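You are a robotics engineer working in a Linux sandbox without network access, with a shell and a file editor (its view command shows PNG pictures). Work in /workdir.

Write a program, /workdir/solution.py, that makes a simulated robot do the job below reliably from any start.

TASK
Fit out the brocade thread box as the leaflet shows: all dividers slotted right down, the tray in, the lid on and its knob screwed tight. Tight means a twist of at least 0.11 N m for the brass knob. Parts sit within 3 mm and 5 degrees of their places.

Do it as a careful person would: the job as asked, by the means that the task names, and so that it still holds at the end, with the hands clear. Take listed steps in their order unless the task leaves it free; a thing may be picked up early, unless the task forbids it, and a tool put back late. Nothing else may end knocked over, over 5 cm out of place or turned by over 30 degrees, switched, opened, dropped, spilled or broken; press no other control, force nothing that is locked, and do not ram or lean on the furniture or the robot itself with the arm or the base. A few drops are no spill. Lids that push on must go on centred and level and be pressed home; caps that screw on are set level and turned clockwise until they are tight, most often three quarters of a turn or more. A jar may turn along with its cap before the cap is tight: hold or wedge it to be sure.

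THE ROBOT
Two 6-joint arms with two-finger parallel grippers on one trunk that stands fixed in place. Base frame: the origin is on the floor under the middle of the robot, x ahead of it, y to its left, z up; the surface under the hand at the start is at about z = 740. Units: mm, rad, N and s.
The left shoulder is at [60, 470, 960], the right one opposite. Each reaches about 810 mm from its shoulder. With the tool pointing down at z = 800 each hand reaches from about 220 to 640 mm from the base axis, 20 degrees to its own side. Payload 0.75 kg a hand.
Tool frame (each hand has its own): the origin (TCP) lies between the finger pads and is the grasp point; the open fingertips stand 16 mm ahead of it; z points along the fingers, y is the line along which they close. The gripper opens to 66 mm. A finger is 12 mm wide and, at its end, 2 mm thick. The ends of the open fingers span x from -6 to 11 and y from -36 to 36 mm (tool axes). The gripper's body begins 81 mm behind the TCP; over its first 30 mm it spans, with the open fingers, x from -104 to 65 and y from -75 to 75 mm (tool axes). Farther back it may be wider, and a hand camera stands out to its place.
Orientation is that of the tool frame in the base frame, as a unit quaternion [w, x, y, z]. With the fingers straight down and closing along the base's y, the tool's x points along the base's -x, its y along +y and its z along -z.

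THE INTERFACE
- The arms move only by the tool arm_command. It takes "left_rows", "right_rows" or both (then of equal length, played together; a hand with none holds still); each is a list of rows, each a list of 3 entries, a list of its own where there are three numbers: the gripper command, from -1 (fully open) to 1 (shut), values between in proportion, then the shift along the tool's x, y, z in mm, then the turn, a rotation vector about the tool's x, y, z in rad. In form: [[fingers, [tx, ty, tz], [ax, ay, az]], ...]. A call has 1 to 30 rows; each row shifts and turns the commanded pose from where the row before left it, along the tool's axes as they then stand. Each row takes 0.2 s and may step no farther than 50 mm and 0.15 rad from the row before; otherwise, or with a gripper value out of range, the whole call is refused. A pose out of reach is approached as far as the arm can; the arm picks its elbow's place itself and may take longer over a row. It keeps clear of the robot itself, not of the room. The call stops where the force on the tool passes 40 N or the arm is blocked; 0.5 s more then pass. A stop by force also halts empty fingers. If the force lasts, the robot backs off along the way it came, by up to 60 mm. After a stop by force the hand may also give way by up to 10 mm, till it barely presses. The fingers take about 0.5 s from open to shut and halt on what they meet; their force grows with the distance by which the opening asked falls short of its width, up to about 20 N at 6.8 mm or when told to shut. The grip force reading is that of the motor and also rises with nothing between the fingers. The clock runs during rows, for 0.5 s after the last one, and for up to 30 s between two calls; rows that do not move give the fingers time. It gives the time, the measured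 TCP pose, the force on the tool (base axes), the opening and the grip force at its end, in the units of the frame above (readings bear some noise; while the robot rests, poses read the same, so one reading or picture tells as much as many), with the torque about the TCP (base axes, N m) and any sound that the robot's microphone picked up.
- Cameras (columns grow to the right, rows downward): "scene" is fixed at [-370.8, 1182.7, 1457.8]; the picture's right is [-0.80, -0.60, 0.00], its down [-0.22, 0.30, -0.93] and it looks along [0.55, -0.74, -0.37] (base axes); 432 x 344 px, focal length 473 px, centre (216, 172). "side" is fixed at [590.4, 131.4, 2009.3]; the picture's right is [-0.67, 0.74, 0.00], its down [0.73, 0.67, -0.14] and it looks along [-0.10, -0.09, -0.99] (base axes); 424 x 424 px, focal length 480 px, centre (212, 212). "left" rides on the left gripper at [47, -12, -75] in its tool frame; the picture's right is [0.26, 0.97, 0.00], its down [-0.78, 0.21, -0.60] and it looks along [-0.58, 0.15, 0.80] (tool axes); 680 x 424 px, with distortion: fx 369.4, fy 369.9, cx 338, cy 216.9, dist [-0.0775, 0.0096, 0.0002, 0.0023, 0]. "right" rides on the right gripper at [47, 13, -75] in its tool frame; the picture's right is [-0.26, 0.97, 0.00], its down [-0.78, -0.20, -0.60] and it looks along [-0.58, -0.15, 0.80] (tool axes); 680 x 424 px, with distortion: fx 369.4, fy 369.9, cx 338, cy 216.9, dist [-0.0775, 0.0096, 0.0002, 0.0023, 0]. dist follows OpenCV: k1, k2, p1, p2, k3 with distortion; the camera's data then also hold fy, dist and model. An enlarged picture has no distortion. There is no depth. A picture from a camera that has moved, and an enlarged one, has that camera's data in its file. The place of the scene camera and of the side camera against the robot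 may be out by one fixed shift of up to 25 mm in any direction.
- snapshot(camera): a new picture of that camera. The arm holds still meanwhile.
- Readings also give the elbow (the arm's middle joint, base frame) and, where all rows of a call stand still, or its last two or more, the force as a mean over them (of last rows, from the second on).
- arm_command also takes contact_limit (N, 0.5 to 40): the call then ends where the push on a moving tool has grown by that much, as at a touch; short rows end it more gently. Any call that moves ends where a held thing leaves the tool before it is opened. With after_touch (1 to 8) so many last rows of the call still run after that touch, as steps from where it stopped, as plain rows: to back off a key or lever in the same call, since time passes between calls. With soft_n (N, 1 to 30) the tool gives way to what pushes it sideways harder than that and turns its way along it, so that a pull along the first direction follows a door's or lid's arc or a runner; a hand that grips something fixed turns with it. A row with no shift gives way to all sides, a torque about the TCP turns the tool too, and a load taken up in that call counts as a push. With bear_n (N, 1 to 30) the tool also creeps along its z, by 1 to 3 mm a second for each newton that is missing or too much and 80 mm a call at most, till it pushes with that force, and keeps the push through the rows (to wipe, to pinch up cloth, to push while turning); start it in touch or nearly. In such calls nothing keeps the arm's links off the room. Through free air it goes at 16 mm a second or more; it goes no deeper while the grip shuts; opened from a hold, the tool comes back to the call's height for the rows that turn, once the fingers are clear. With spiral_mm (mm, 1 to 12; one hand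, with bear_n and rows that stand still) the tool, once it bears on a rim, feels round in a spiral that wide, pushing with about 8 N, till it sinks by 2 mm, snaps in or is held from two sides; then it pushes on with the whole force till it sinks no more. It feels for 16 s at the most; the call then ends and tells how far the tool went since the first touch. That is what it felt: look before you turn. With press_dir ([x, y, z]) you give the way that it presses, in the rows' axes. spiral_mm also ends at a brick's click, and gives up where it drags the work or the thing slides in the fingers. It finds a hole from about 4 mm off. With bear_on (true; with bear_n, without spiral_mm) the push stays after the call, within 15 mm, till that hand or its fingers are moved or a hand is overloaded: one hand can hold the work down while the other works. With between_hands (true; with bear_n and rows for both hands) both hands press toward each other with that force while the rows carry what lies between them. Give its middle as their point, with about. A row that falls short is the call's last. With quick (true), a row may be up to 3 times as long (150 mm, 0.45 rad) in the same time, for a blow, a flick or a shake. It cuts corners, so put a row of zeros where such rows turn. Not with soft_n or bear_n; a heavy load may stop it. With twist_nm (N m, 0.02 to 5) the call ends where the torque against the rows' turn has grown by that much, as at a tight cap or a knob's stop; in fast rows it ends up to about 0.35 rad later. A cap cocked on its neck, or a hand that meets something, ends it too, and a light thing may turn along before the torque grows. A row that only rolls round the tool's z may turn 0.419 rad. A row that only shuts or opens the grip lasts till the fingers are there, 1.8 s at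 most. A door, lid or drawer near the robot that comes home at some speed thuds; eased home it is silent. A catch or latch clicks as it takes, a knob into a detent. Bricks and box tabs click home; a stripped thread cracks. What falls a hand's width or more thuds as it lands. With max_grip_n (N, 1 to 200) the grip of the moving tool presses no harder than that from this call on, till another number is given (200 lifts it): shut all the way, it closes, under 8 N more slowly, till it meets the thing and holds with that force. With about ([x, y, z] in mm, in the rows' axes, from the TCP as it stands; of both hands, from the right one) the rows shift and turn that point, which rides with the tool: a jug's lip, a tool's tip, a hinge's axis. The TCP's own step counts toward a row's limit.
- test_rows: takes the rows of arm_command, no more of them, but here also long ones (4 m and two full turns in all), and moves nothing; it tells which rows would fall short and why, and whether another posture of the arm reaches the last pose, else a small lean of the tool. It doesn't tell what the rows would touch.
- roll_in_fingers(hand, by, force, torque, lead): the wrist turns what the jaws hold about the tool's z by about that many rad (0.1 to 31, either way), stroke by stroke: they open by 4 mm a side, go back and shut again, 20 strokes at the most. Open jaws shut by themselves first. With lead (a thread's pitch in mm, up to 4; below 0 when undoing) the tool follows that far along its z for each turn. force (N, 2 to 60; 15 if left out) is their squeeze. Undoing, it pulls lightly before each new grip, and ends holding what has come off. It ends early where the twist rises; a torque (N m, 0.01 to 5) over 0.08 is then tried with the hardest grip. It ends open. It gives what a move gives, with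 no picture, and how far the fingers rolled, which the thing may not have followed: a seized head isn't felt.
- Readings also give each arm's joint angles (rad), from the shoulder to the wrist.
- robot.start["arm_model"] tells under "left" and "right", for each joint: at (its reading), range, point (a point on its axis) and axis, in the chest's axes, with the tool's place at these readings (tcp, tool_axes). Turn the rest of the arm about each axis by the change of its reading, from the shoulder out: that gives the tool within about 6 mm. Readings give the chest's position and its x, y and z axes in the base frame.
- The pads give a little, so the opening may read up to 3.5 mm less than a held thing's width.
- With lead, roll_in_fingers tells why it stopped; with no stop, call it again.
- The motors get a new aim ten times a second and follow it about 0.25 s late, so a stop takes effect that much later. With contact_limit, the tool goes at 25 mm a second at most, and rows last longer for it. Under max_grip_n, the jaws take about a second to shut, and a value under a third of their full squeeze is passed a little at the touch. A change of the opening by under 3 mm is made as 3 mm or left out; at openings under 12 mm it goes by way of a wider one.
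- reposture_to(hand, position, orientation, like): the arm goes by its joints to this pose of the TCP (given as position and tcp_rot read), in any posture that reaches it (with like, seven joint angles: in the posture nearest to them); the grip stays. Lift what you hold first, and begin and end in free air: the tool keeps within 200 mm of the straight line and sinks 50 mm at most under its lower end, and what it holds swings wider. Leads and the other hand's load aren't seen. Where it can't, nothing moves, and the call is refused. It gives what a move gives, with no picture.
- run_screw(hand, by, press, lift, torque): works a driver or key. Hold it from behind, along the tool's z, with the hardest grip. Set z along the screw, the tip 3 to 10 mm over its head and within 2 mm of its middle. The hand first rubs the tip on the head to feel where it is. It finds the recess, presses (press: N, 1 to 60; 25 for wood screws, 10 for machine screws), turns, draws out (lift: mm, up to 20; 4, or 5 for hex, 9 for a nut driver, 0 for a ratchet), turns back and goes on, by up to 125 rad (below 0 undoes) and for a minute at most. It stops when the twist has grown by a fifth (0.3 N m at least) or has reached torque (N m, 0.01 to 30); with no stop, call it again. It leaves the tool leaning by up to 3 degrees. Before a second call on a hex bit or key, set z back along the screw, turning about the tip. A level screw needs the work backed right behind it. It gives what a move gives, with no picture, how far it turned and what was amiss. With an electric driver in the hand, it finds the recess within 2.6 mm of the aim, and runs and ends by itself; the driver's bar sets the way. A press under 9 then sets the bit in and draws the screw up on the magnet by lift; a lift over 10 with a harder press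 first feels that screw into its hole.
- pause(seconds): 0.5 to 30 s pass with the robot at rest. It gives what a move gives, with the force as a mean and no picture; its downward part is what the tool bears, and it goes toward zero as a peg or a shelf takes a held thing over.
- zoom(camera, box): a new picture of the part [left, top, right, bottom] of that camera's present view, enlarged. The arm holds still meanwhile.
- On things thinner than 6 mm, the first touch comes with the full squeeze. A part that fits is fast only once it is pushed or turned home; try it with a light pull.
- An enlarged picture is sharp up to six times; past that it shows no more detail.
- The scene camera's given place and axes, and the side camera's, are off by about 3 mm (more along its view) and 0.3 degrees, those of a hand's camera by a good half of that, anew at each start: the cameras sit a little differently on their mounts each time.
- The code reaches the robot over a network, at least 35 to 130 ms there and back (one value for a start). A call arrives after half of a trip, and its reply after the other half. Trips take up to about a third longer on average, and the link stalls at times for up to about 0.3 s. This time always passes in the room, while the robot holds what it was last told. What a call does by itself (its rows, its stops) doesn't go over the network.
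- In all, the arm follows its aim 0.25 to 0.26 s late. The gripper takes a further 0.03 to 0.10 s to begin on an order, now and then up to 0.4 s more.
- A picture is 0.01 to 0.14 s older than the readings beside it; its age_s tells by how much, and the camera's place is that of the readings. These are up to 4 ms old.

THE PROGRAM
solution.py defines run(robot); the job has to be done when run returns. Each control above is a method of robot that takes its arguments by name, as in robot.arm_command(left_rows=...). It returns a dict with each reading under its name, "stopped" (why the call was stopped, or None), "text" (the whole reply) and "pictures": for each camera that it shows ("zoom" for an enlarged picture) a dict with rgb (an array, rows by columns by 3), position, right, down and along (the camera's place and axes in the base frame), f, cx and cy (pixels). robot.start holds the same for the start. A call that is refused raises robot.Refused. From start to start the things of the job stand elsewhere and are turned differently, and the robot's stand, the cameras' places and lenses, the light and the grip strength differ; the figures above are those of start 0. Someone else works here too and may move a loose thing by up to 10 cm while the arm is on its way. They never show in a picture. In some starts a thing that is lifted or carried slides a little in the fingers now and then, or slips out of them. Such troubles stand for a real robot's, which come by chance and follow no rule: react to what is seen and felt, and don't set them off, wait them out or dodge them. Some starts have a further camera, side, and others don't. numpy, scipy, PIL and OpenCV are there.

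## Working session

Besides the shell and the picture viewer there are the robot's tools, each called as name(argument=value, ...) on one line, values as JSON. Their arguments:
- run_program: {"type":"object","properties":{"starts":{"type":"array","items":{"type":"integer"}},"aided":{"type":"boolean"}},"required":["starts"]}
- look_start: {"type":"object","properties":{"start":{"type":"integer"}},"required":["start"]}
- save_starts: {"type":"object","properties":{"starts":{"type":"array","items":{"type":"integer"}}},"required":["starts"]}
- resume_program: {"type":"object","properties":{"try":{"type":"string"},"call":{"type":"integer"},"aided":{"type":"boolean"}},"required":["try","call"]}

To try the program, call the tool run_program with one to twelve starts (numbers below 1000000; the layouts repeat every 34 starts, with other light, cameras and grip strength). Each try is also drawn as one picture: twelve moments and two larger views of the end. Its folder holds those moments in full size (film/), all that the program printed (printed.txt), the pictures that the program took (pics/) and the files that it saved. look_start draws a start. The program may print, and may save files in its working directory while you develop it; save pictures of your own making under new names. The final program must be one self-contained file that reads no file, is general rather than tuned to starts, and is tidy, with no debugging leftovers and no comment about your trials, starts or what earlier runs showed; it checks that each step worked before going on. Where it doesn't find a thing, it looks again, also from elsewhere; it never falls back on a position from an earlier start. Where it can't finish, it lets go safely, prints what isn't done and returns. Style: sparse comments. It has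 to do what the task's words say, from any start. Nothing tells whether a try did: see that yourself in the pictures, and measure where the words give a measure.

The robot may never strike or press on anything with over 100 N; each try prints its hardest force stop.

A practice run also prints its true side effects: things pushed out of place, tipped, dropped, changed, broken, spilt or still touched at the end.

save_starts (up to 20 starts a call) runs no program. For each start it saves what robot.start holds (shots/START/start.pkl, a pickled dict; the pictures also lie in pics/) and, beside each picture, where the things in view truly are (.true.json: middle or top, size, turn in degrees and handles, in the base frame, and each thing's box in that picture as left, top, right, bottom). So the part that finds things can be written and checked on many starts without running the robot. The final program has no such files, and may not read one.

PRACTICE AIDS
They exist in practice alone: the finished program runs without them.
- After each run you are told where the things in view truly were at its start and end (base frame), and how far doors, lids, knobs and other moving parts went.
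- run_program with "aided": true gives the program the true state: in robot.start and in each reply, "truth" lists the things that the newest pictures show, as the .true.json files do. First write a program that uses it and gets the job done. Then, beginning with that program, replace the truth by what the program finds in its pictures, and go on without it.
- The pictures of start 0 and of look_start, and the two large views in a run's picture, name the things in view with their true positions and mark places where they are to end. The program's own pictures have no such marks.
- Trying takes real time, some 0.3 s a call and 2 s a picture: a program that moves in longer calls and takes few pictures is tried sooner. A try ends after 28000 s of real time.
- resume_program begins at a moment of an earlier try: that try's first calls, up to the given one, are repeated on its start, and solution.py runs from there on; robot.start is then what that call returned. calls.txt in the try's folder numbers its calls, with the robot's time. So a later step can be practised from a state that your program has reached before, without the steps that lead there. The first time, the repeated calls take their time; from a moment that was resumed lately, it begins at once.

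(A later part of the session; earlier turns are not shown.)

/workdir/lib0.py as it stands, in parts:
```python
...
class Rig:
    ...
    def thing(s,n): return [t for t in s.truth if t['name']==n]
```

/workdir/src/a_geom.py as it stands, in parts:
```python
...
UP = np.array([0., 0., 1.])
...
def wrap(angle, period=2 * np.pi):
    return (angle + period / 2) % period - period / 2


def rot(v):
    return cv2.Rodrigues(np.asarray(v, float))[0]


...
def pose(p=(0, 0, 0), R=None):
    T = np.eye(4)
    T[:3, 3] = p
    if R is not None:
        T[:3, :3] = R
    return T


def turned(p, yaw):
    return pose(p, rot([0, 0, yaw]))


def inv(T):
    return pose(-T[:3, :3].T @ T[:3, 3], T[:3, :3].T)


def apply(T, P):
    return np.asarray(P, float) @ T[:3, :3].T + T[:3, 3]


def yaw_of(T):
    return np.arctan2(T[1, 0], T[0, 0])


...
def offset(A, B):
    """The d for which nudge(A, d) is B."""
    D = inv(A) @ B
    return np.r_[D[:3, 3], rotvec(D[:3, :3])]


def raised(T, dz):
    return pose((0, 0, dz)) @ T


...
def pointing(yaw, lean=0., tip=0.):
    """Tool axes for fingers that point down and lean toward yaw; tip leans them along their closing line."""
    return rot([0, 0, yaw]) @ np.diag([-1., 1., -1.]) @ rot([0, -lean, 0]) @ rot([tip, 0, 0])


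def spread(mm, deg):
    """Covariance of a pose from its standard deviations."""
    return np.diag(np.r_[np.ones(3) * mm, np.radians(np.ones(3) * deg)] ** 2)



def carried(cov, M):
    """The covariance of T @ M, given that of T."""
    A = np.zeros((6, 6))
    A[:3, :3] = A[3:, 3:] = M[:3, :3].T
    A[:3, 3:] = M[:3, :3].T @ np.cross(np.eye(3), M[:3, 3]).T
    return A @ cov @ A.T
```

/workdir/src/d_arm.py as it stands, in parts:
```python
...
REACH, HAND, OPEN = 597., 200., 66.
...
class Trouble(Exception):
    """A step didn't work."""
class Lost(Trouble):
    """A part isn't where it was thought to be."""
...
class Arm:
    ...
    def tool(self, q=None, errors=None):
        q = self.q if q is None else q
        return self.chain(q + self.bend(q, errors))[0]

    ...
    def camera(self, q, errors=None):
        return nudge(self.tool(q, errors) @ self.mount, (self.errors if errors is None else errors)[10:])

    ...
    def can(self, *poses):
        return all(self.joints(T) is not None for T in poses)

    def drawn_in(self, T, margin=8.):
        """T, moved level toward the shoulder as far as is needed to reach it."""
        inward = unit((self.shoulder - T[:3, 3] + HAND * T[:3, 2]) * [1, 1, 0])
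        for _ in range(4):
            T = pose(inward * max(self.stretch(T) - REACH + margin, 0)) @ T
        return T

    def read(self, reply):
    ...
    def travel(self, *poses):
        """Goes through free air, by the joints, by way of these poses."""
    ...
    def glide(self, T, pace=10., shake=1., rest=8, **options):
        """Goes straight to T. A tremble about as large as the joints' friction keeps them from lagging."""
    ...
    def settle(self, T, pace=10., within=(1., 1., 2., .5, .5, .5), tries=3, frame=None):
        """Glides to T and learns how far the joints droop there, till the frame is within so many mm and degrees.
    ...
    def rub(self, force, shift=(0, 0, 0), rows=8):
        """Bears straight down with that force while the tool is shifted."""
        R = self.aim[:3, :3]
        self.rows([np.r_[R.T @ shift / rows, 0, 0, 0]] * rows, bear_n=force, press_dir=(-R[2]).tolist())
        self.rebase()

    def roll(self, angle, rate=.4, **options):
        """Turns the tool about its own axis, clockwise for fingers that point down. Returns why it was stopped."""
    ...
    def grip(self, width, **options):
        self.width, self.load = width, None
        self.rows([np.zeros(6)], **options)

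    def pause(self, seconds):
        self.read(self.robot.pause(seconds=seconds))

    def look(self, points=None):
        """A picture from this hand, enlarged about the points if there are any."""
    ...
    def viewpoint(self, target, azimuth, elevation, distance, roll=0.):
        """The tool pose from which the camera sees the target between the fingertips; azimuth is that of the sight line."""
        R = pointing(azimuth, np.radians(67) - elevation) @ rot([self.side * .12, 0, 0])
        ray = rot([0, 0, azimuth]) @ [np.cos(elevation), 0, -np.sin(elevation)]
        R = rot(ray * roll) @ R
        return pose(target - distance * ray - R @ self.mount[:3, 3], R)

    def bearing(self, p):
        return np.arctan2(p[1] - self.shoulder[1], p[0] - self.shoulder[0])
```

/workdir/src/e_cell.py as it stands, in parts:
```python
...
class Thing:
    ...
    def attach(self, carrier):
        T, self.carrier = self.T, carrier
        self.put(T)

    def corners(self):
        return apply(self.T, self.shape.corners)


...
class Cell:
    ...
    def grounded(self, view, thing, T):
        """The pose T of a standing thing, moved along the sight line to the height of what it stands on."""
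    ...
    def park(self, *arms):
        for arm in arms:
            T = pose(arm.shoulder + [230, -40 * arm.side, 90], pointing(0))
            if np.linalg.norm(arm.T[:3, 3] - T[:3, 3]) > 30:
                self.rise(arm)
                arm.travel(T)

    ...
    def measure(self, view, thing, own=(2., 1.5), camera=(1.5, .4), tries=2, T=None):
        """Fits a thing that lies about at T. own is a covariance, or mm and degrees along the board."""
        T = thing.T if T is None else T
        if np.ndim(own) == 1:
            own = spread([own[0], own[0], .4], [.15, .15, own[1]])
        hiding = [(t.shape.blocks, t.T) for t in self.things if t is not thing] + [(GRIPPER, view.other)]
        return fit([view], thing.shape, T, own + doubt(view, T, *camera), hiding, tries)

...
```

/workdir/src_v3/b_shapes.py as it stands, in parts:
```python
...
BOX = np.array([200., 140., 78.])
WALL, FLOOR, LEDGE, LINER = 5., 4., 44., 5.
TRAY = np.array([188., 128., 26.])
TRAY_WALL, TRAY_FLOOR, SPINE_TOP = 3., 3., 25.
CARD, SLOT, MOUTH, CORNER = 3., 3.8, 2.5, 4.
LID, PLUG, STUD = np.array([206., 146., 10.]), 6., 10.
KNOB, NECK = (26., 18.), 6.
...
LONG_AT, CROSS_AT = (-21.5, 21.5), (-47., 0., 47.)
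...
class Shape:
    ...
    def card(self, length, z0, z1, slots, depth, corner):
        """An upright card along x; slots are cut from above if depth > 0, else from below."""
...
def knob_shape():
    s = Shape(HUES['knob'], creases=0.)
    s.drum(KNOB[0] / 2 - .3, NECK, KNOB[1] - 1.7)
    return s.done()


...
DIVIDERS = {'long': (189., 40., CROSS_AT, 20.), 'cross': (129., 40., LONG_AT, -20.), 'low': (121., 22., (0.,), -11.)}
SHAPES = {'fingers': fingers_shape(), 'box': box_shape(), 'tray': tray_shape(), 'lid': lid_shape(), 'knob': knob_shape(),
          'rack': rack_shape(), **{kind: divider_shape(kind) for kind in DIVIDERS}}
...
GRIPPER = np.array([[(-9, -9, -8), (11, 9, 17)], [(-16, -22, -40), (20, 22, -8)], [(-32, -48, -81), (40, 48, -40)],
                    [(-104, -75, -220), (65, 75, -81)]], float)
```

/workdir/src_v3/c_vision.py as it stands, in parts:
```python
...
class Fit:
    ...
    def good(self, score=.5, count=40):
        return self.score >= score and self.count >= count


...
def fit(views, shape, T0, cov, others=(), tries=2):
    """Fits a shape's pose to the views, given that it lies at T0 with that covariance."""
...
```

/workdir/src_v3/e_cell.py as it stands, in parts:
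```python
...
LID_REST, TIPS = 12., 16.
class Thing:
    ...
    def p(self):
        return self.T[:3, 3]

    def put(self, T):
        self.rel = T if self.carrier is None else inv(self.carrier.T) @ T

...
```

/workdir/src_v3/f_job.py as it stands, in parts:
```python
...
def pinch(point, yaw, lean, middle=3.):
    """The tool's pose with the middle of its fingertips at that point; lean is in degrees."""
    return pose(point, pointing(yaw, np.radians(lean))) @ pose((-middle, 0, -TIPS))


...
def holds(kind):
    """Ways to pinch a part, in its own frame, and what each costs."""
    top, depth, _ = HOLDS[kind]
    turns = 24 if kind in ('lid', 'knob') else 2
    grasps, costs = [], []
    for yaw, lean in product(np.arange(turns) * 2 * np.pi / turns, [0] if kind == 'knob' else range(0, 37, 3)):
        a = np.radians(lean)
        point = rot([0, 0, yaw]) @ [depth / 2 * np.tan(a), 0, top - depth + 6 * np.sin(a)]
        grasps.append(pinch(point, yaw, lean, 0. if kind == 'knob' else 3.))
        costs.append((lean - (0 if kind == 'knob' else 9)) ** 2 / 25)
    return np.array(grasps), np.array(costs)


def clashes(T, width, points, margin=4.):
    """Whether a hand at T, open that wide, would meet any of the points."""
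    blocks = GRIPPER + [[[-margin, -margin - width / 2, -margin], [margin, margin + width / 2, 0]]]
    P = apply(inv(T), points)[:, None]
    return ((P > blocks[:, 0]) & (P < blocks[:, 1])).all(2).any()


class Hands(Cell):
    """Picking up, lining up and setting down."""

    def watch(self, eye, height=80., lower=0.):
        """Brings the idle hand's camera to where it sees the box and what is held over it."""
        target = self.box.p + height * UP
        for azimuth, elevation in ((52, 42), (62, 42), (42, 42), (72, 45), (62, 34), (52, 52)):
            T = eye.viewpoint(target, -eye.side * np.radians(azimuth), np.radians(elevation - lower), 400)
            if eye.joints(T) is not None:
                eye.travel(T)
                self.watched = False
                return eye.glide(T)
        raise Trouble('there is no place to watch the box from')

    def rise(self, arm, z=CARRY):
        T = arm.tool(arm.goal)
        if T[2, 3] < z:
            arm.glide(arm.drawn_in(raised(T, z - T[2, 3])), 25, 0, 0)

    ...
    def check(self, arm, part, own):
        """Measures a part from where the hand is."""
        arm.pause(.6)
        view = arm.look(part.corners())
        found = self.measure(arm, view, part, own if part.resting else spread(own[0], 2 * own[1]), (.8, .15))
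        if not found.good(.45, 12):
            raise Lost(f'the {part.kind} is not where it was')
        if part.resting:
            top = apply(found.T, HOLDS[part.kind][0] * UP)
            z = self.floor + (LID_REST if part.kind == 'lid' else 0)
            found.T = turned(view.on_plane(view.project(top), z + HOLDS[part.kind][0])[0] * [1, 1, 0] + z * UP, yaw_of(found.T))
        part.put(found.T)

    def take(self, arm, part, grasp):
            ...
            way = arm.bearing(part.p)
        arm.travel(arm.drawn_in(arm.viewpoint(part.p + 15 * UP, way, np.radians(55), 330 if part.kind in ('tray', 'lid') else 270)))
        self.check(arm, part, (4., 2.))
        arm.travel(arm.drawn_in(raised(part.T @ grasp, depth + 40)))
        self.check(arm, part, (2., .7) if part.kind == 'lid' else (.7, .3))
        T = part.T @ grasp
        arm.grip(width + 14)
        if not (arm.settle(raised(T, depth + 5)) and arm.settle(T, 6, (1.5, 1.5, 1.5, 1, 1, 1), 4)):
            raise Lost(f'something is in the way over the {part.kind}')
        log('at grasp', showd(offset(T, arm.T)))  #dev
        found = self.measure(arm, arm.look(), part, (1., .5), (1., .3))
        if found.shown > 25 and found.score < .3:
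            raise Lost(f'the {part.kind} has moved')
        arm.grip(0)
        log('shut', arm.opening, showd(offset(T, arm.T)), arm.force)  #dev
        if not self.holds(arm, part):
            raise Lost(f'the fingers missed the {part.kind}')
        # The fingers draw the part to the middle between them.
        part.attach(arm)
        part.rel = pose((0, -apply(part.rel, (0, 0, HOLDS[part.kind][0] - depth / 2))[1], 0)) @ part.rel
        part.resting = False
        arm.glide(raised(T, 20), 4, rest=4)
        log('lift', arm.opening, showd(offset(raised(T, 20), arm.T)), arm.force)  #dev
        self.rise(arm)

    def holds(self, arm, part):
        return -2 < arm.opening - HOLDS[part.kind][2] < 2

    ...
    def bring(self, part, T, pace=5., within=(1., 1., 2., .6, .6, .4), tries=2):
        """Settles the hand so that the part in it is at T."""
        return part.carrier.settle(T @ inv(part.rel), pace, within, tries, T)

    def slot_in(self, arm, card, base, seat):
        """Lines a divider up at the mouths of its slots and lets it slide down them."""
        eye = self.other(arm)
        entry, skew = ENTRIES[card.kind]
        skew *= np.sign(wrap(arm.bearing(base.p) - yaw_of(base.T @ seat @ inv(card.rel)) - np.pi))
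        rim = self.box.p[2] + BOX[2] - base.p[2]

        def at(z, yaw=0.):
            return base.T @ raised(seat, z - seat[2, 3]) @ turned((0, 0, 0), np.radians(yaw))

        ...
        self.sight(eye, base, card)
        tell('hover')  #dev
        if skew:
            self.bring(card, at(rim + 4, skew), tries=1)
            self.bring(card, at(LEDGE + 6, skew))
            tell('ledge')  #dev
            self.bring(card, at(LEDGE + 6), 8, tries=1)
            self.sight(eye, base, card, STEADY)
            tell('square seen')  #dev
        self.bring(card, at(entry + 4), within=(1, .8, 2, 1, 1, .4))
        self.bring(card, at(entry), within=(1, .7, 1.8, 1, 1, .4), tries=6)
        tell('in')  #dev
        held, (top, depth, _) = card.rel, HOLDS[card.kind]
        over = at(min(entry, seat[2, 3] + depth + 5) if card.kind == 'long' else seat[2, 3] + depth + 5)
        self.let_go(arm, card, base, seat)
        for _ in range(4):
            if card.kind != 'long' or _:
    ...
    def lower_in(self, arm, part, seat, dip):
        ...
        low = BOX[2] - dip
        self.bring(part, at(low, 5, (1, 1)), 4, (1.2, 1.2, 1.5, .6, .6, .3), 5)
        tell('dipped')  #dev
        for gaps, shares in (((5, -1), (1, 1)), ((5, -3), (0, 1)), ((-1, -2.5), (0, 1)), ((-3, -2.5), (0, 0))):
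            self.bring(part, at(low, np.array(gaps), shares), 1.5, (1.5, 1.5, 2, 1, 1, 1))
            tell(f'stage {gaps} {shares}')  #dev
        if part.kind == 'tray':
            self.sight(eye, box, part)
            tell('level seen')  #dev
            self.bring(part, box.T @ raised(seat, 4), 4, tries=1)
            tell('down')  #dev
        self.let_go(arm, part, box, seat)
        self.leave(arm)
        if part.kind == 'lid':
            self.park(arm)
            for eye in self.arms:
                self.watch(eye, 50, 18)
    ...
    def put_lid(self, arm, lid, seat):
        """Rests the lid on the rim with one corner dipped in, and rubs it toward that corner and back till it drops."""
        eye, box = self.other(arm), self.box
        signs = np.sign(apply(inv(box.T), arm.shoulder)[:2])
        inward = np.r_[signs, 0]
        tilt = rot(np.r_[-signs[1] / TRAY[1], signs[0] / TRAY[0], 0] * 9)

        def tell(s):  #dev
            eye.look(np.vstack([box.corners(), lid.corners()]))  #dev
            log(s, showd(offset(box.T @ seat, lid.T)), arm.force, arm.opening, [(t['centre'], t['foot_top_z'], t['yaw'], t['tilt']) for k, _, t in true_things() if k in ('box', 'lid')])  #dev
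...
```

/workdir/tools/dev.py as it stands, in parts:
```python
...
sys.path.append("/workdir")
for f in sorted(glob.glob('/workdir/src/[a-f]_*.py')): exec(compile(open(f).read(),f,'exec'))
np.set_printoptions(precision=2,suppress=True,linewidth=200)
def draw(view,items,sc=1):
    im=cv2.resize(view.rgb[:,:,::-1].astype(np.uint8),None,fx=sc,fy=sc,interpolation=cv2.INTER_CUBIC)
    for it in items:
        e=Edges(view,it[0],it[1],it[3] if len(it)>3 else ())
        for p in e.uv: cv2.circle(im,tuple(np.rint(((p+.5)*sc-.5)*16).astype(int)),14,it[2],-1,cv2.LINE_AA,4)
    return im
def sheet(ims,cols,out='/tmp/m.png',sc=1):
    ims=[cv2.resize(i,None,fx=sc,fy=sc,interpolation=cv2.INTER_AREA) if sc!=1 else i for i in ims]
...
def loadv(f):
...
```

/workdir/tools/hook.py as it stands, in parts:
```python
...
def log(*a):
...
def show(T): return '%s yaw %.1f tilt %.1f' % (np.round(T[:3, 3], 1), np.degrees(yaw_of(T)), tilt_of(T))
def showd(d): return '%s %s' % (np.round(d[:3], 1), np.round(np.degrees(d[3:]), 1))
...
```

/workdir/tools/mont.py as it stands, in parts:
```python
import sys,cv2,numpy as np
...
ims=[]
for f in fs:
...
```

```bash
cd /workdir && grep -v 'TEXT' runs/027_start28/log.txt | cut -c1-190 | tail -52; echo; grep -v TEXT runs/029_start28/log.txt | cut -c1-170 | head -40
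```

```text
   0.0 c401 ===== lid right cost 6.7 lean 18
 821.1 c406   fit v069 lid 0.66/91/122 [ 538.8 -181.4  760.2] yaw -91.8 tilt 0.4 step [ 4.5 -0.9  2.8] [0.4 0.1 1.3] true [546.0, -172.0] 758.0 -91.0 0
 824.8 c409   fit v070 lid 0.76/54/64 [ 541.2 -179.5  758. ] yaw -91.7 tilt 0.0 step [-0.9  0.6  0.7] [0.  0.  0.1] true [546.0, -172.0] 758.0 -91.0 0
 829.3 c411    settle 0 [-2.1  0.1 -1.9] [ 0.2  0.3 -0.2] [ 0.9 -1.  -0.4]
 831.9 c412    settle 1 [0.2 0.6 0.5] [ 0.2 -0.2  0. ] [-1.1 -1.1 -1.5]
 834.8 c413    settle 0 [0.8 2.1 1.9] [ 0.3 -0.1  0.4] [0.3 0.4 0.3]
 837.4 c414    settle 1 [0.  1.1 1. ] [ 0.1 -0.4  0.2] [ 0.  -1.1 -0.2]
 837.4 c414 at grasp [-1.   0.8 -0.7] [ 0.1 -0.4 -0.2]
 837.4 c415   fit v071 lid 0.00/0/0 [ 541.5 -179.2  757.3] yaw -91.7 tilt 0.0 step [0. 0. 0.] [0. 0. 0.] true [546.0, -172.0] 758.0 -91.0 0
 838.5 c416 shut 4.9 [-1.   0.5 -0.7] [ 0.1 -0.4 -0.2] [-0.1 -0.1  0.4]
 841.3 c417 lift 4.9 [3.3 1.3 3.3] [-0.1  0.7  0.3] [-1.1  0.1 -2.2]
 848.0 c420    settle 0 [ 3.1 -2.3 -0.8] [-0.4 -0.2 -0.7] [-3.  -4.6 -3.4]
 848.0 c421   fit v072 box 0.89/244/250 [433.5  27.6 744.6] yaw -90.3 tilt 0.1 step [-1.6  0.2 -0.1] [ 0.1  0.3 -0.1] true [435.0, 32.0] 746.0 -89.0 0
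 848.0 c421   fit v072 lid 0.67/71/96 [437.1  24.  921.3] yaw -90.6 tilt 0.8 step [0.  0.4 0.3] [0.7 0.6 0.3] true [438.0, 29.0] 920.0 -90.0 1
 852.8 c422    settle 0 [ 0.6 -0.4 -1.9] [ 0.3  0.1 -0.1] [ 2.8  4.9 -1.4]
 852.8 c423 tilted [-3.5  3.7 18.1] [ 4.3  2.8 -0.2] [ 2.8  4.9 -1.4] 4.9 [([437.0, 35.0, 845.0], [825.0, 865.0], -89.0, 5), ([435.0, 32.0, 785.0], [746.0, 824.0], -89.0, 0)]
 855.0 c425 down [-5.4  5.9  7.6] [ 5.1  3.7 -0.2] [1.3 1.2 0.5] 4.9 [([439.0, 37.0, 835.0], [818.0, 851.0], -90.0, 3), ([435.0, 32.0, 785.0], [746.0, 824.0], -89.0, 0)]
 858.1 c427 rub [ 4.9 -2.5  0.7] [ 5.   3.6 -0.6] [5.8 8.4 0.9] 4.9 [([430.0, 27.0, 828.0], [818.0, 838.0], -90.0, 0), ([431.0, 28.0, 785.0], [746.0, 824.0], -90.0, 0)]
 861.2 c429 rub [-5.5  5.3  0.5] [ 4.9  3.4 -0.4] [-5.4 -7.6  1.9] 4.9 [([438.0, 37.0, 828.0], [818.0, 838.0], -89.0, 0), ([437.0, 36.0, 785.0], [746.0, 824.0], -89.0, 0)]
 864.2 c431 rub [-3.9  3.6  0.6] [ 5.1  3.8 -0.4] [4.7 7.9 3.3] 4.9 [([436.0, 35.0, 828.0], [818.0, 838.0], -89.0, 0), ([437.0, 36.0, 785.0], [746.0, 824.0], -89.0, 0)]
 877.6 c438   fit v078 box 0.73/87/101 [435.7  32.6 743.3] yaw -90.3 tilt 0.2 step [-5.   2.2 -1.3] [-0.2 -0.1 -0. ] true [437.0, 37.0] 746.0 -89.0 0
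 877.6 c438   fit v078 lid 0.54/52/123 [435.3  32.1 816.2] yaw -90.6 tilt 0.4 step [ 0.5 -0.6  0.9] [-0.2  0.1 -0.3] true [436.0, 36.0] 818.0 -89.0 0
 877.6 c438 corners [1.32 0.88 0.86 0.42]
 885.3 c441   fit v079 box 0.96/61/61 [435.7  31.2 744.5] yaw -89.9 tilt 0.1 step [1.4 0.  1.2] [0.1 0.  0.4] true [437.0, 37.0] 746.0 -89.0 0
 885.3 c441   fit v079 lid 0.57/53/129 [434.6  31.8 818. ] yaw -89.5 tilt 0.9 step [-0.6 -1.2  1.5] [-0.8  0.4  0.4] true [436.0, 36.0] 818.0 -89.0 0
 885.3 c441 corners [ 3.08  1.1   1.8  -0.17]
 885.3 c441 CHECKPOINT 441 knob
 885.3 c441 ===== knob left cost 13.5 lean 0
 894.0 c446   fit v080 knob 0.72/32/34 [284.7   8.1 748.9] yaw -97.7 tilt 0.2 step [-4.3  0.   3.5] [ 0.1 -0.2 -1.7] true [287.0, 6.0] 746.0 -95.0 0
 897.3 c449   fit v081 knob 0.66/26/34 [285.6   6.1 747.6] yaw -97.7 tilt 0.1 step [-0.2 -0.1  2.3] [-0. -0. -0.] true [287.0, 6.0] 746.0 -95.0 0
 901.6 c451    settle 0 [ 0.3 -0.7  1. ] [-0.  -0.2 -0.1] [ 0.1 -0.5 -0.9]
 904.5 c452    settle 0 [-0.3  1.5 -1.9] [ 0.3  0.  -0.1] [-1.3  1.6 -0.2]
 907.1 c453    settle 1 [ 0.4 -0.6  1.2] [-0.1 -0.   0. ] [-1.4  1.7 -0.2]
 907.1 c453 at grasp [-0.7  0.1 -1.2] [ 0.  -0.1 -0. ]
 907.1 c454   fit v082 knob 0.00/0/0 [286.1   5.5 745.3] yaw -97.7 tilt 0.0 step [0. 0. 0.] [0. 0. 0.] true [287.0, 6.0] 746.0 -95.0 0
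 908.2 c455 shut 25.1 [-0.8  0.1 -1.3] [ 0.  -0.1 -0. ] [-1.   2.8 -0.5]
 910.7 c456 lift 25.1 [-1.6  0.3 -0.6] [-0.  -0.2 -0.1] [ 0.2 -0.2 -1.9]
 917.7 c459    settle 0 [ 1.9 -0.4 -1.3] [-0.2 -0.2 -0. ] [ 2.  -1.4 -0.8]
 920.3 c460    settle 1 [0.5 0.4 4. ] [ 0.1 -0.3 -0. ] [-1.   0.6 -0.3]
 920.3 c462 hover [ 0.5  0.4 34. ] [ 0.1 -0.3 -0. ] [-1.   0.6 -0.3] 25.1 [([436.0, 36.0, 828.0], [818.0, 838.0], -89.0, 0), ([437.0, 36.0, 870.0], [861.0, 879.0], -88.0, 0)]
 923.6 c463    settle 0 [0.9 0.4 1.5] [ 0.2 -0.2 -0.2] [ 2.7 -3.3  0.4]
 926.2 c464    settle 1 [-0.3  0.2  0.4] [-0.   0.1  0. ] [ 3.  -3.4  0.2]
 926.2 c465 over [-0.3  0.2 14.4] [-0.   0.1  0. ] [ 3.  -3.4  0.2] 25.1 [([436.0, 36.0, 828.0], [818.0, 838.0], -89.0, 0), ([437.0, 37.0, 850.0], [841.0, 859.0], -88.0, 0)]
 926.2 c465 CHECKPOINT 465 over

   0.0 c466 start [ 0.4  0.6 21.7] q5 -0.243/-0.243 [ 3.  -3.4  0.2] 25.1 tw 0 [([436.0, 36.0, 828.0], -89.0, 0), ([437.0, 37.0, 850.0], -88.0, 0)]
 928.6 c468 back [ 1.   0.9 21.2] q5 2.793/2.800 [ 3.1 -3.7  0.1] 25.1 tw 0.01 [([436.0, 36.0, 828.0], -89.0, 0), ([439.0, 34.0, 850.0], 87.0, 1)]
 931.2 c469    settle 0 [ 0.2  0.9 -0.7] [ 0.2 -0.3  0.1] [-4.4  4.5 -3.2]
 933.8 c470    settle 1 [0.1 0.1 0.1] [ 0.2 -0.1  0.2] [-4.5  3.6 -2.8]
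 933.8 c471 over [-0.8 -0.4 21.4] q5 2.796/2.794 [-4.5  3.6 -2.8] 25.1 tw 0.02 [([437.0, 35.0, 834.0], -89.0, 1), ([437.0, 36.0, 850.0], 87.0, 1)]
 936.1 c473 bear [ 0.7  0.1 18.2] q5 2.795/2.795 [-3.8  3.2  1.9] 25.1 tw 0.02 [([437.0, 34.0, 831.0], -88.0, 2), ([437.0, 34.0, 847.0], 87.0, 2)]
 941.3 c475 first [ 0.   0.4 13.7] q5 -2.800/-2.800 [-0.8  1.2  9.2] 25.1 tw 0.0 [([438.0, 36.0, 828.0], -89.0, 0), ([438.0, 36.0, 843.0], 128.0, 0)]
 942.4 c477 open [ 0.2  1.  11.6] q5 -2.804/-2.800 [-2.   2.   0.5] 36.1 tw -0.04 [([438.0, 36.0, 828.0], -89.0, 0), ([438.0, 36.0, 843.0], 128.0, 0)]
 948.9 c479    settle 0 [ 1.1  0.1 -4.8] [-0.3 -0.1 -0.3] [ 2.2 -3.9  2.7]
 951.5 c480    settle 1 [0.1 0.4 0.5] [ 0.1  0.  -0.4] [-1.5  1.8 -0.1]
 951.5 c481 settled [0.1 1.4 7.5] q5 2.779/2.786 [-1.5  1.8 -0.1] 36.1 tw 0.05 [([438.0, 36.0, 828.0], -89.0, 0), ([438.0, 36.0, 843.0], 128.0, 0)]
 952.5 c482 shut [0.3 1.2 7.4] q5 2.776/2.786 [ 3.6 -4.   4.4] 24.3 tw 0.02 
 957.8 c484 stroke None [0.  0.8 6.9] q5 -2.811/-2.814 [-1.2  2.2 -0.4] 24.3 tw 0.04 [([438.0, 36.0, 828.0], -89.0, 0), ([438.0, 36.0, 843.0], 168.0, 0)]
 963.4 c487 shut [1.  1.6 8.1] q5 2.790/2.800 [ 3.  -2.5  5.2] 25.1 tw -0.03 
 970.5 c489 stroke None [0.1 1.7 7.1] q5 -2.797/-2.800 [ 0.2 -0.2  0.1] 25.1 tw 0.02 [([438.0, 36.0, 828.0], -90.0, 0), ([438.0, 36.0, 842.0], -152.0, 0)]
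 976.0 c492 shut [-0.1  1.3  6. ] q5 2.790/2.800 [-4.   4.3 -0.7] 25.1 tw 0.01 
 980.7 c494 stroke None [0.2 1.1 7.4] q5 -2.804/-2.800 [-3.3  2.2 -2.2] 25.1 tw 0.03 [([438.0, 36.0, 831.0], -90.0, 0), ([438.0, 36.0, 844.0], -113.0, 0)]
 985.9 c497 shut [0.8 1.2 7.5] q5 2.794/2.800 [ 3.4 -4.1  3.4] 24.3 tw -0.01 
 993.9 c499 stroke None [0.  1.6 6.6] q5 -2.799/-2.800 [-2.4  1.6  0.2] 24.3 tw 0.02 [([438.0, 36.0, 828.0], -90.0, 0), ([438.0, 36.0, 840.0], -72.0, 0)]
 999.1 c502 shut [0.5 1.2 7.2] q5 2.794/2.800 [ 2.1 -2.3  2.8] 24.7 tw -0.02 
1003.5 c504 stroke None [0.2 2.2 7.4] q5 -2.798/-2.800 [ 1.9 -1.2  0.7] 24.7 tw 0.01 [([438.0, 36.0, 829.0], -90.0, 0), ([438.0, 36.0, 839.0], -33.0, 0)]
1008.7 c507 shut [0.4 1.9 8. ] q5 2.788/2.800 [ 3.6 -3.   6.3] 25.1 tw -0.01 
1014.4 c508 STOPPED arm_command stopped in row 14 (left hand): the torque grew by the amount asked; the commanded pose is now the measured one
1014.4 c509 stroke stopped in row 14 (left hand): the torque grew by the amount asked; the commanded pose is now the measured one [0.  1.7 8. ] q5 -1.108/-1.108 [ 0.9 -1.
1015.4 c511 open [0.7 1.  8.1] q5 -1.098/-1.108 [-1.2  0.1 -0.4] 36.1 tw 0.0 [([438.0, 36.0, 828.0], -89.0, 0), ([438.0, 36.0, 838.0], 105.0, 0)]
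1017.3 c512 CHECKPOINT 512 snug
```

```bash
cd /workdir && rm -f /tmp/m.png; python3 tools/mont.py /tmp/m.png 2 1 runs/027_start28/v083.jpg runs/027_start28/v084.jpg runs/027_start28/v085.jpg runs/027_start28/v078.jpg
```

```text
(no output)
```

View /tmp/m.png

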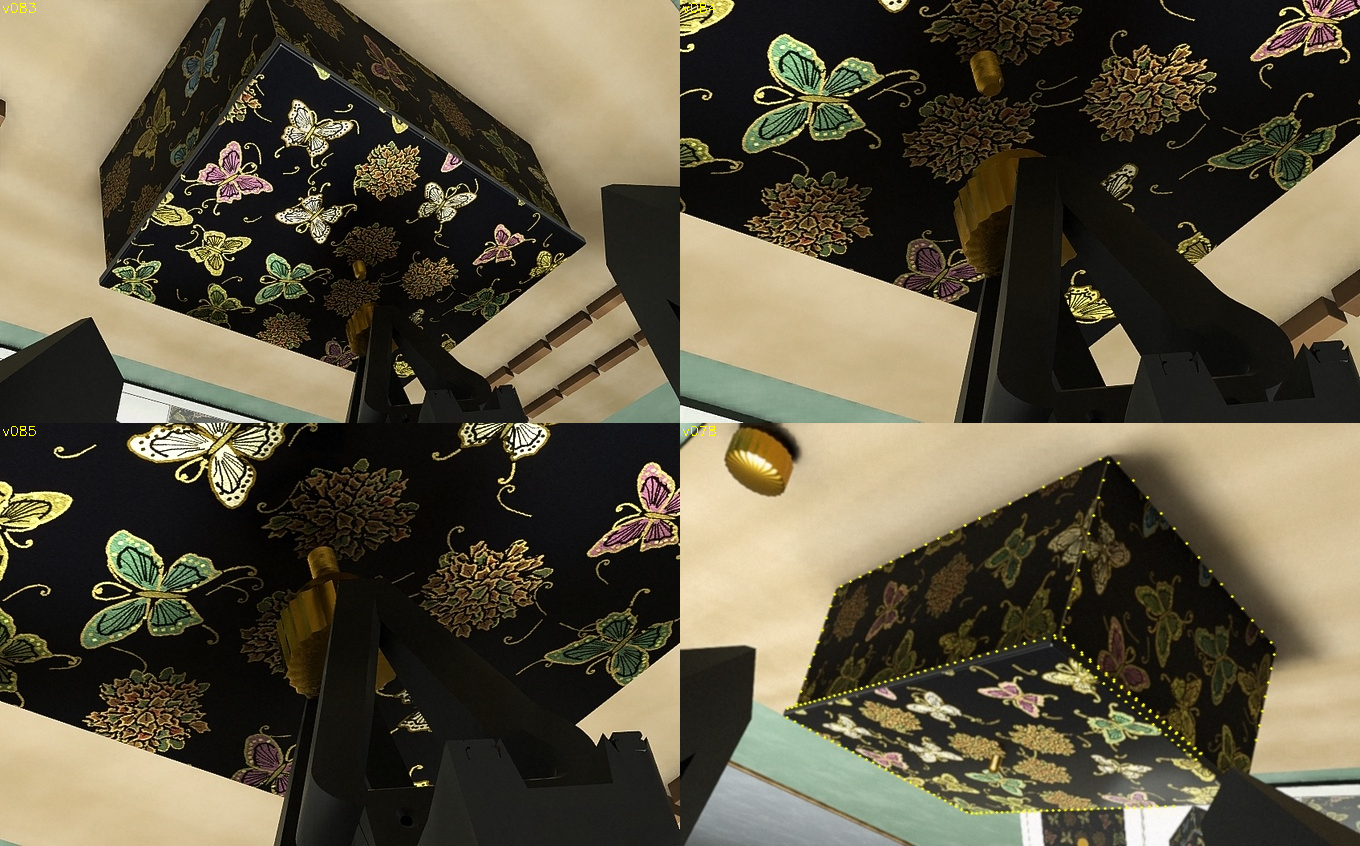

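```bash
cd /workdir && cat > /tmp/k1.py <<'E'
exec(open('/workdir/tools/dev.py').read())
ims=[]
for n,T in ((81,turned((285.6,6.1,745.3),0)),(82,turned((286.1,5.5,745.3),0))):
    v=loadv('/workdir/runs/027_start28/v%03d.pkl'%n); v.hidden[:]=0
    f=fit([v],SHAPES['knob'],T,spread([1.5,1.5,1.5],[.3,.3,.1]))
    print(f.score,f.count,f.shown,f.T[:3,3],np.sqrt(np.diag(f.cov))[:3])
    ims.append(draw(v,[(SHAPES['knob'],f.T,(0,255,0))]))
sheet(ims,2)
E
rm -f /tmp/m.png; python3 /tmp/k1.py
```

```text
0.7188719505505448 28 34 [284.91   7.32 751.74] [0.11 0.16 0.4 ]
0.6829026653366722 33 34 [285.32   6.91 748.46] [0.23 0.29 0.52]
```

View /tmp/m.png

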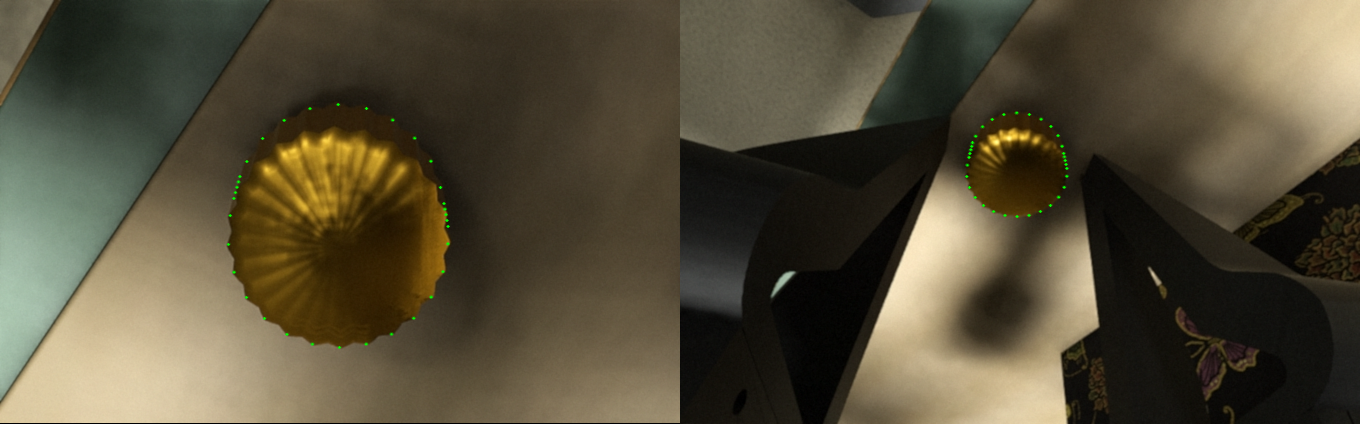

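```bash
cd /workdir && cp -r src src_v4 && rm src/f_job.py && sed -i 's/s.drum(KNOB\[0\] \/ 2 - .3, NECK/s.drum(KNOB[0] \/ 2 + .1, NECK/' src/b_shapes.py && sed -i "s#src/\[a-f\]_#src/[a-g]_#" tools/dev.py && cat > src/f_hands.py <<'E'


# ---------------------------------------------------------------- handling

IN_HAND, STEADY, SLID = spread([2., 1., 2.], [1., 3., 1.]), spread([.8, .5, .8], [.5, 1.5, .4]), spread([5., 1., 5.], [1., 8., 2.])
# For each part: the height of what is pinched, how deep the fingers take it, its width between them,
# the most that they may lean, and how far over its seat it has to pass.
HOLDS = {'long': (40., 30., CARD, 36, 88.), 'cross': (40., 30., CARD, 21, 88.), 'low': (22., 12., CARD, 27, 45.),
         'tray': (SPINE_TOP, 18., CARD, 36, 48.), 'lid': (LID[2] + STUD, 9., 6., 45, 22.), 'knob': (KNOB[1], 12., KNOB[0], 36, 26.)}
# For each divider: the height in its base at which it enters its slots, and how askew it passes the box's rim.
ENTRIES = {'long': (LEDGE - .5, 14.), 'cross': (FLOOR + 19.5, 17.), 'low': (TRAY_FLOOR + 13.5, 0.)}
SEATS = {'long': [pose((0, y, FLOOR)) for y in LONG_AT], 'cross': [turned((x, 0, FLOOR), np.pi / 2) for x in CROSS_AT],
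         'tray': [pose((0, 0, LEDGE))], 'low': [turned((x, 0, TRAY_FLOOR), np.pi / 2) for x in CROSS_AT],
         'lid': [pose((0, 0, BOX[2] - PLUG))], 'knob': [pose((0, 0, LID[2]))]}
TIGHT, WRIST = .16, 2.8


def pinch(point, yaw, lean, middle=3.):
    """The tool's pose with the middle of its fingertips at that point; lean is in degrees."""
    return pose(point, pointing(yaw, np.radians(lean))) @ pose((-middle, 0, -TIPS))


@cache
def grasps_of(kind, upright=False):
    """Ways to pinch a part, in its own frame, and what each costs."""
    top, depth, _, most, _ = HOLDS[kind]
    turns, step = (24, 9) if kind in ('lid', 'knob') else (2, 3)
    grasps, costs = [], []
    for yaw, lean in product(np.arange(turns) * 2 * np.pi / turns, [0] if upright else range(0, most + 1, step)):
        a = np.radians(lean)
        point = rot([0, 0, yaw]) @ [depth / 2 * np.tan(a), 0, top - depth + 6 * np.sin(a)]
        grasps.append(pinch(point, yaw, lean, 0. if kind == 'knob' else 3.))
        costs.append((lean - (0 if kind == 'knob' else 9)) ** 2 / 25)
    return np.array(grasps), np.array(costs)


def clashes(T, width, points, margin=3.):
    """Whether a hand at T, open that wide, would meet any of the points."""
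    blocks = GRIPPER + [[[-margin, -margin - width / 2, -margin], [margin, margin + width / 2, 0]]]
    P = apply(inv(T), points)[:, None]
    return ((P > blocks[:, 0]) & (P < blocks[:, 1])).all(2).any()


class Hands(Cell):
    """Picking up, lining up and setting down."""

    def watch(self, eye, height=80., lower=0.):
        """Brings the idle hand's camera to where it sees the box and what is held over it."""
        target = self.box.p + height * UP
        for azimuth, elevation in ((52, 42), (62, 42), (42, 42), (72, 45), (62, 34), (52, 52), (80, 36)):
            T = eye.viewpoint(target, -eye.side * np.radians(azimuth), np.radians(elevation - lower), 400)
            if eye.can(T):
                if np.linalg.norm(eye.T[:3, 3] - T[:3, 3]) > 25:
                    self.rise(eye)
                    eye.travel(T)
                    eye.glide(T)
                    self.watched = None
                return
        raise Trouble('there is no place to watch the box from')

    def approach(self, arm, T):
        """Goes to T, or as near it as the arm reaches, from high enough to pass over everything."""
        self.rise(arm)
        heights = (CLEAR - T[2, 3], 0) if T[2, 3] < CLEAR - 25 else (0,)
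        arm.travel(*[arm.drawn_in(raised(T, z)) for z in heights])

    def leave(self, arm):
        arm.glide(arm.drawn_in(raised(arm.tool(arm.goal), 45), 0), 12, 0, 0)
        arm.width = OPEN
        self.rise(arm)

    def check(self, arm, part, own):
        """Measures a part from where the hand is."""
        arm.pause(.6)
        view = arm.look(part.corners())
        found = self.measure(view, part, own if part.resting else spread(own[0], 2 * own[1]), (.8, .15))
        if not found.good(.45, 12):
            raise Lost(f'the {part.kind} is not where it was')
        part.put(self.grounded(view, part, found.T) if part.resting else found.T)

    def take(self, arm, part, grasp):
        top, depth, width, _, _ = HOLDS[part.kind]
        if np.linalg.norm((arm.mate.T[:3, 3] - part.p)[:2]) < 300:
            self.park(arm.mate)
        way = yaw_of(part.T @ grasp) + np.pi
        if part.kind in DIVIDERS:
            way += np.sign(wrap(arm.bearing(part.p) - way)) * np.radians(50)
        elif part.kind != 'tray':
            way = arm.bearing(part.p)
        distance = 330 if part.kind in ('tray', 'lid') else 270
        views = [arm.drawn_in(arm.viewpoint(part.p + 15 * UP, w, np.radians(55), distance)) for w in (way, arm.bearing(part.p))]
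        self.approach(arm, next((T for T in views if arm.can(T)), views[-1]))
        self.check(arm, part, (4., 2.))
        self.approach(arm, raised(part.T @ grasp, depth + 40))
        self.check(arm, part, (2., .7) if part.kind == 'lid' else (.7, .3))
        T = part.T @ grasp
        arm.grip(width + 14)
        if not (arm.settle(raised(T, depth + 5)) and arm.settle(T, 6, (1.5, 1.5, 1.5, 1, 1, 1), 4)):
            raise Lost(f'something is in the way over the {part.kind}')
        log('at grasp', showd(offset(T, arm.T)))  #dev
        if part.kind == 'tray':
            found = self.measure(arm.look(), part, (1., .5), (1., .3))
            if found.shown > 25 and found.score < .3:
                raise Lost('the tray has moved')
        self.shut_on(arm, part)
        arm.glide(raised(T, 20), 4, rest=4)
        log('lift', arm.opening, showd(offset(raised(T, 20), arm.T)), arm.force)  #dev
        if part.kind == 'knob':
            self.eye_knob(arm)
        self.rise(arm)

    def shut_on(self, arm, part):
        top, depth, width, _, _ = HOLDS[part.kind]
        arm.grip(0)
        log('shut', arm.opening, arm.force)  #dev
        if not arm.holds(width):
            raise Lost(f'the fingers missed the {part.kind}')
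        # The fingers draw the part to the middle between them.
        part.attach(arm)
        part.rel = pose((0, -apply(part.rel, (0, 0, top - depth / 2))[1], 0)) @ part.rel
        part.resting, arm.load = False, width

    def eye_knob(self, arm):
        """Measures the knob between the fingers with their own camera."""
        arm.pause(.6)
        view = arm.look(self.knob.corners())
        view.hidden[:] = 0
        found = self.measure(view, self.knob, carried(spread([2., .5, 1.], [.2, .5, .1]), self.knob.rel), (.2, .05))
        if found.good(.5, 10):
            self.knob.put(found.T)

    def let_go(self, arm, part, base, seat):
        arm.grip(HOLDS[part.kind][2] + 11)
        part.carrier, part.rel = base, seat

    def sight(self, eye, base, part=None, own=IN_HAND):
        """Measures the box, the base in it and a part, all in one picture."""
        view = eye.look(np.vstack([self.box.corners(), (part or base).corners()]))
        for spreads in ((2.5, 1.5), (7., 4.)):
            found = self.measure(view, self.box, spreads, (.3, .08) if self.watched is eye else (1., .3))
            if found.good(.55, 40):
                self.box.put(found.T)
                self.watched = eye
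                break
        if base is self.tray:
            found = self.measure(view, base, (.7, .3), (.1, .03))
            if found.good(.5, 60):
                base.put(found.T)
        if part is None:
            return True
        if part.carrier in self.arms:
            pads = pose((0, 0, -10)) @ part.rel
            found = self.measure(view, part, carried(own, pads), (.3, .1))
            if not found.good(.6, 25):
                found = max(found, self.measure(view, part, carried(SLID, pads), (.3, .1), 4), key=lambda f: f.score - .1 * (f is not found))
        else:
            found = self.measure(view, part, own, (.3, .1))
        if found.good(.45, 25):
            part.put(found.T)
        return found.good(.45, 25)

    def bring(self, part, T, pace=5., within=(1., 1., 2., .6, .6, .4), tries=2):
        """Settles the hand so that the part in it is at T."""
        return part.carrier.settle(T @ inv(part.rel), pace, within, tries, T)

    def slot_in(self, arm, card, base, seat):
        """Lines a divider up at the mouths of its slots and lets it slide down them."""
        entry, skew = ENTRIES[card.kind]
        skew *= np.sign(wrap(arm.bearing(base.p) - yaw_of(base.T @ seat @ inv(card.rel)) - np.pi))
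        rim = self.box.p[2] + BOX[2] - base.p[2]

        def at(z, yaw=0.):
            return base.T @ raised(seat, z - seat[2, 3]) @ turned((0, 0, 0), np.radians(yaw))

        def tell(s):  #dev
            log(s, showd(offset(base.T @ seat, card.T)), arm.force, arm.opening)  #dev
        self.approach(arm, at(rim + 50, skew) @ inv(card.rel))
        self.bring(card, at(rim + 12, skew), 10, (2, 2, 3, 1, 1, 1))
        self.sight(arm.mate, base, card)
        tell('hover')  #dev
        if skew:
            self.bring(card, at(rim + 4, skew), tries=1)
            self.bring(card, at(LEDGE + 6, skew))
            self.bring(card, at(LEDGE + 6), 8, tries=1)
            self.sight(arm.mate, base, card, STEADY)
            tell('square seen')  #dev
        self.bring(card, at(entry + 4), within=(1, .8, 2, 1, 1, .4))
        self.bring(card, at(entry), within=(1, .7, 1.8, 1, 1, .4), tries=6)
        tell('in')  #dev
        hold = inv(card.rel)
        # With the fingertips 5 mm over where the card's top belongs, they shut on nothing once it is down.
        depth = HOLDS[card.kind][0] - apply(hold, [(-3, 0, TIPS), (9, 0, TIPS)])[:, 2].min()
        over = at(seat[2, 3] + depth + 5)
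        self.let_go(arm, card, base, seat)
        for again in range(4):
            if again or card.kind != 'long':
                arm.settle(over @ hold, 5, (2, .7, 1.8, 1, 1, .4), 4, over)
            arm.grip(0)
            log('feel', arm.opening, showd(offset(over, arm.T @ inv(hold))))  #dev
            if arm.opening < 1:
                break
            arm.glide(raised(arm.tool(arm.goal), -4), 2, rest=4)
            arm.grip(CARD + 11)
        self.leave(arm)

    def lower_in(self, arm, tray, box, seat):
        """Sets the tray into the box: one corner first, then level along each of the two walls there."""
        half, dip = TRAY[:2] / 2, 9.
        signs = np.sign(apply(inv(box.T), arm.shoulder)[:2])
        corner = seat[:3, :3].T @ np.r_[signs * half, 0]
        tilt = np.array([-signs[1] / half[1], signs[0] / half[0], 0]) * (dip + 6) / 2

        def at(z, gaps, shares):
            place = np.r_[signs * (BOX[:2] / 2 - WALL - gaps), z]
            return box.T @ pose(place, rot(tilt * np.r_[shares, 0]) @ seat[:3, :3]) @ pose(-corner)

        def tell(s):  #dev
            log(s, showd(offset(box.T @ seat, tray.T)), arm.force, arm.opening)  #dev
        self.hover(arm, tray, at(BOX[2] + 40, 1, (0, 0)))
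        tell('hover')  #dev
        self.bring(tray, at(BOX[2] + 6, 5, (1, 1)), 8)
        self.sight(arm.mate, box, tray, STEADY)
        self.bring(tray, at(BOX[2] - dip, 5, (1, 1)), 4, (1.2, 1.2, 1.5, .6, .6, .3), 5)
        tell('dipped')  #dev
        for gaps, shares in (((5, -1), (1, 1)), ((5, -3), (0, 1)), ((-1, -2.5), (0, 1)), ((-3, -2.5), (0, 0))):
            self.bring(tray, at(BOX[2] - dip, np.array(gaps), shares), 1.5, (1.5, 1.5, 2, 1, 1, 1))
        self.sight(arm.mate, box, tray)
        tell('level seen')  #dev
        self.bring(tray, box.T @ raised(seat, 4), 4, tries=1)
        tell('down')  #dev
        self.let_go(arm, tray, box, seat)
        self.leave(arm)

    def hover(self, arm, part, T):
        """Shows a part to the other hand's camera, high over the box."""
        self.approach(arm, T @ inv(part.rel))
        arm.settle(arm.tool(arm.goal), tries=1)
        self.sight(arm.mate, self.box, part)

    def put_lid(self, arm, lid, box, seat):
        """Rests the lid on the rim with one corner dipped in, and rubs it toward that corner and back till it drops."""
        inward = np.r_[np.sign(apply(inv(box.T), arm.shoulder)[:2]), 0]
        tilt = rot(np.r_[-inward[1] / TRAY[1], inward[0] / TRAY[0], 0] * 9)
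        # The dark lid shows its edges only well clear of the dark box.
        self.hover(arm, lid, box.T @ raised(seat, 105))
        self.bring(lid, box.T @ pose(-4 * inward + (BOX[2] + 14) * UP, tilt @ seat[:3, :3]), 8, (1.2, 1.2, 2, .8, .8, .4), 4)
        arm.rub(3.)
        log('down', showd(offset(box.T @ seat, lid.T)), arm.force, arm.opening)  #dev
        for share in (3.5, -3, 0):
            arm.rub(3., (apply(box.T, share * inward) - lid.p) * [1, 1, 0], 12)
            log('rub', showd(offset(box.T @ seat, lid.T)), arm.force, arm.opening)  #dev
        self.let_go(arm, lid, box, seat)
        self.leave(arm)

    def screw_on(self, arm, knob, lid, seat):
        """Starts the knob on its stud with a light push, runs it down in strokes and tightens it."""
        self.sight(arm.mate, self.box)
        self.approach(arm, lid.T @ raised(seat, 50) @ inv(knob.rel))
        arm.roll(arm.goal[5] - WRIST)
        # The thread catches as soon as the knob is near the stud, so it is lined up well above it.
        over = turned(apply(lid.T @ seat, (0, 0, STUD + 11)), yaw_of(knob.T))
        self.bring(knob, over, 6, (.7, .7, 2, .6, .6, 2), 6)
        arm.rub(4.)
        log('borne', showd(offset(lid.T @ seat, knob.T)), arm.force)  #dev
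        arm.roll(2 * WRIST, .25, bear_n=4.)
        log('started', showd(offset(lid.T @ seat, knob.T)), arm.force)  #dev
        middle = np.r_[knob.p[:2], lid.p[2] + LID[2]]
        self.let_go(arm, knob, lid, seat)
        arm.roll(arm.goal[5] - WRIST)
        grasp = pinch(middle + 7 * UP, yaw_of(arm.T) + np.pi, 0, 0.)
        arm.settle(grasp, 5, (.7, .7, 1.5, .5, .5, 2), 5)
        for _ in range(12):
            arm.grip(0)
            if not arm.holds(KNOB[0]):
                raise Lost('the knob did not start on its stud')
            snug = arm.roll(2 * WRIST, .3, twist_nm=.06)
            log('stroke', snug, arm.opening, arm.twist, arm.force, np.round(arm.T[:3, 3] - grasp[:3, 3], 1))  #dev
            arm.grip(KNOB[0] + 11)
            arm.roll(arm.goal[5] - WRIST)
            if snug:
                if self.tighten(arm):
                    return self.leave(arm)
                arm.roll(arm.goal[5] - WRIST)
                arm.settle(grasp, 5, (.7, .7, 1.5, .5, .5, 2), 3)
        raise Lost('the knob does not get tight')

    def tighten(self, arm):
        """Turns a snug knob in small steps; true if the twist has risen far enough over that of the empty hand."""
        idle = []
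        for _ in range(3):
            arm.roll(.1)
            idle.append(arm.twist)
        arm.grip(0)
        twists = []
        while len(twists) < 24 and (len(twists) < 2 or np.mean(twists[-2:]) < np.median(idle) + TIGHT):
            arm.roll(.05)
            twists.append(arm.twist)
        log('tighten', idle, twists)  #dev
        arm.grip(KNOB[0] + 11)
        return len(twists) < 24

    def set_down(self, arm, part, T):
        """Stands a part on the board at T."""
        self.approach(arm, raised(T, 40) @ inv(part.rel))
        self.bring(part, raised(T, 8), 8, (2, 2, 2, 1, 1, 2))
        arm.rub(2.)
        self.let_go(arm, part, self.rack, inv(self.rack.T) @ turned(np.r_[part.p[:2], T[2, 3]], yaw_of(part.T)))
        part.resting = True
        self.leave(arm)

    def drag(self, arm, thing, grasp, width, path):
        """Pinches a wall or a rail of that width and slides the thing through the poses of the path."""
        T = thing.T @ grasp
        self.approach(arm, raised(T, 45))
        arm.grip(width + 17)
        if not (arm.settle(raised(T, 24)) and arm.settle(T, 6, (1.5, 1.5, 1.5, 1, 1, 1))):
            raise Trouble(f'something is in the way over the {thing.kind}')
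        arm.grip(0)
        log('pinched', thing.kind, arm.opening, showd(offset(T, arm.T)), arm.force)  #dev
        if arm.opening > 1:
            hold = inv(arm.T) @ thing.T
            for U in path:
                arm.glide(raised(U @ inv(hold), -1), 6, rest=4 if U is path[-1] else 0)
            T = arm.T @ hold
            log('dragged', show(T), 'aim', show(path[-1]), arm.opening, arm.force)  #dev
            thing.put(turned(np.r_[T[:2, 3], thing.p[2]], yaw_of(T)))
        arm.grip(width + 17)
        self.leave(arm)
E
```

```text
(no output)
```

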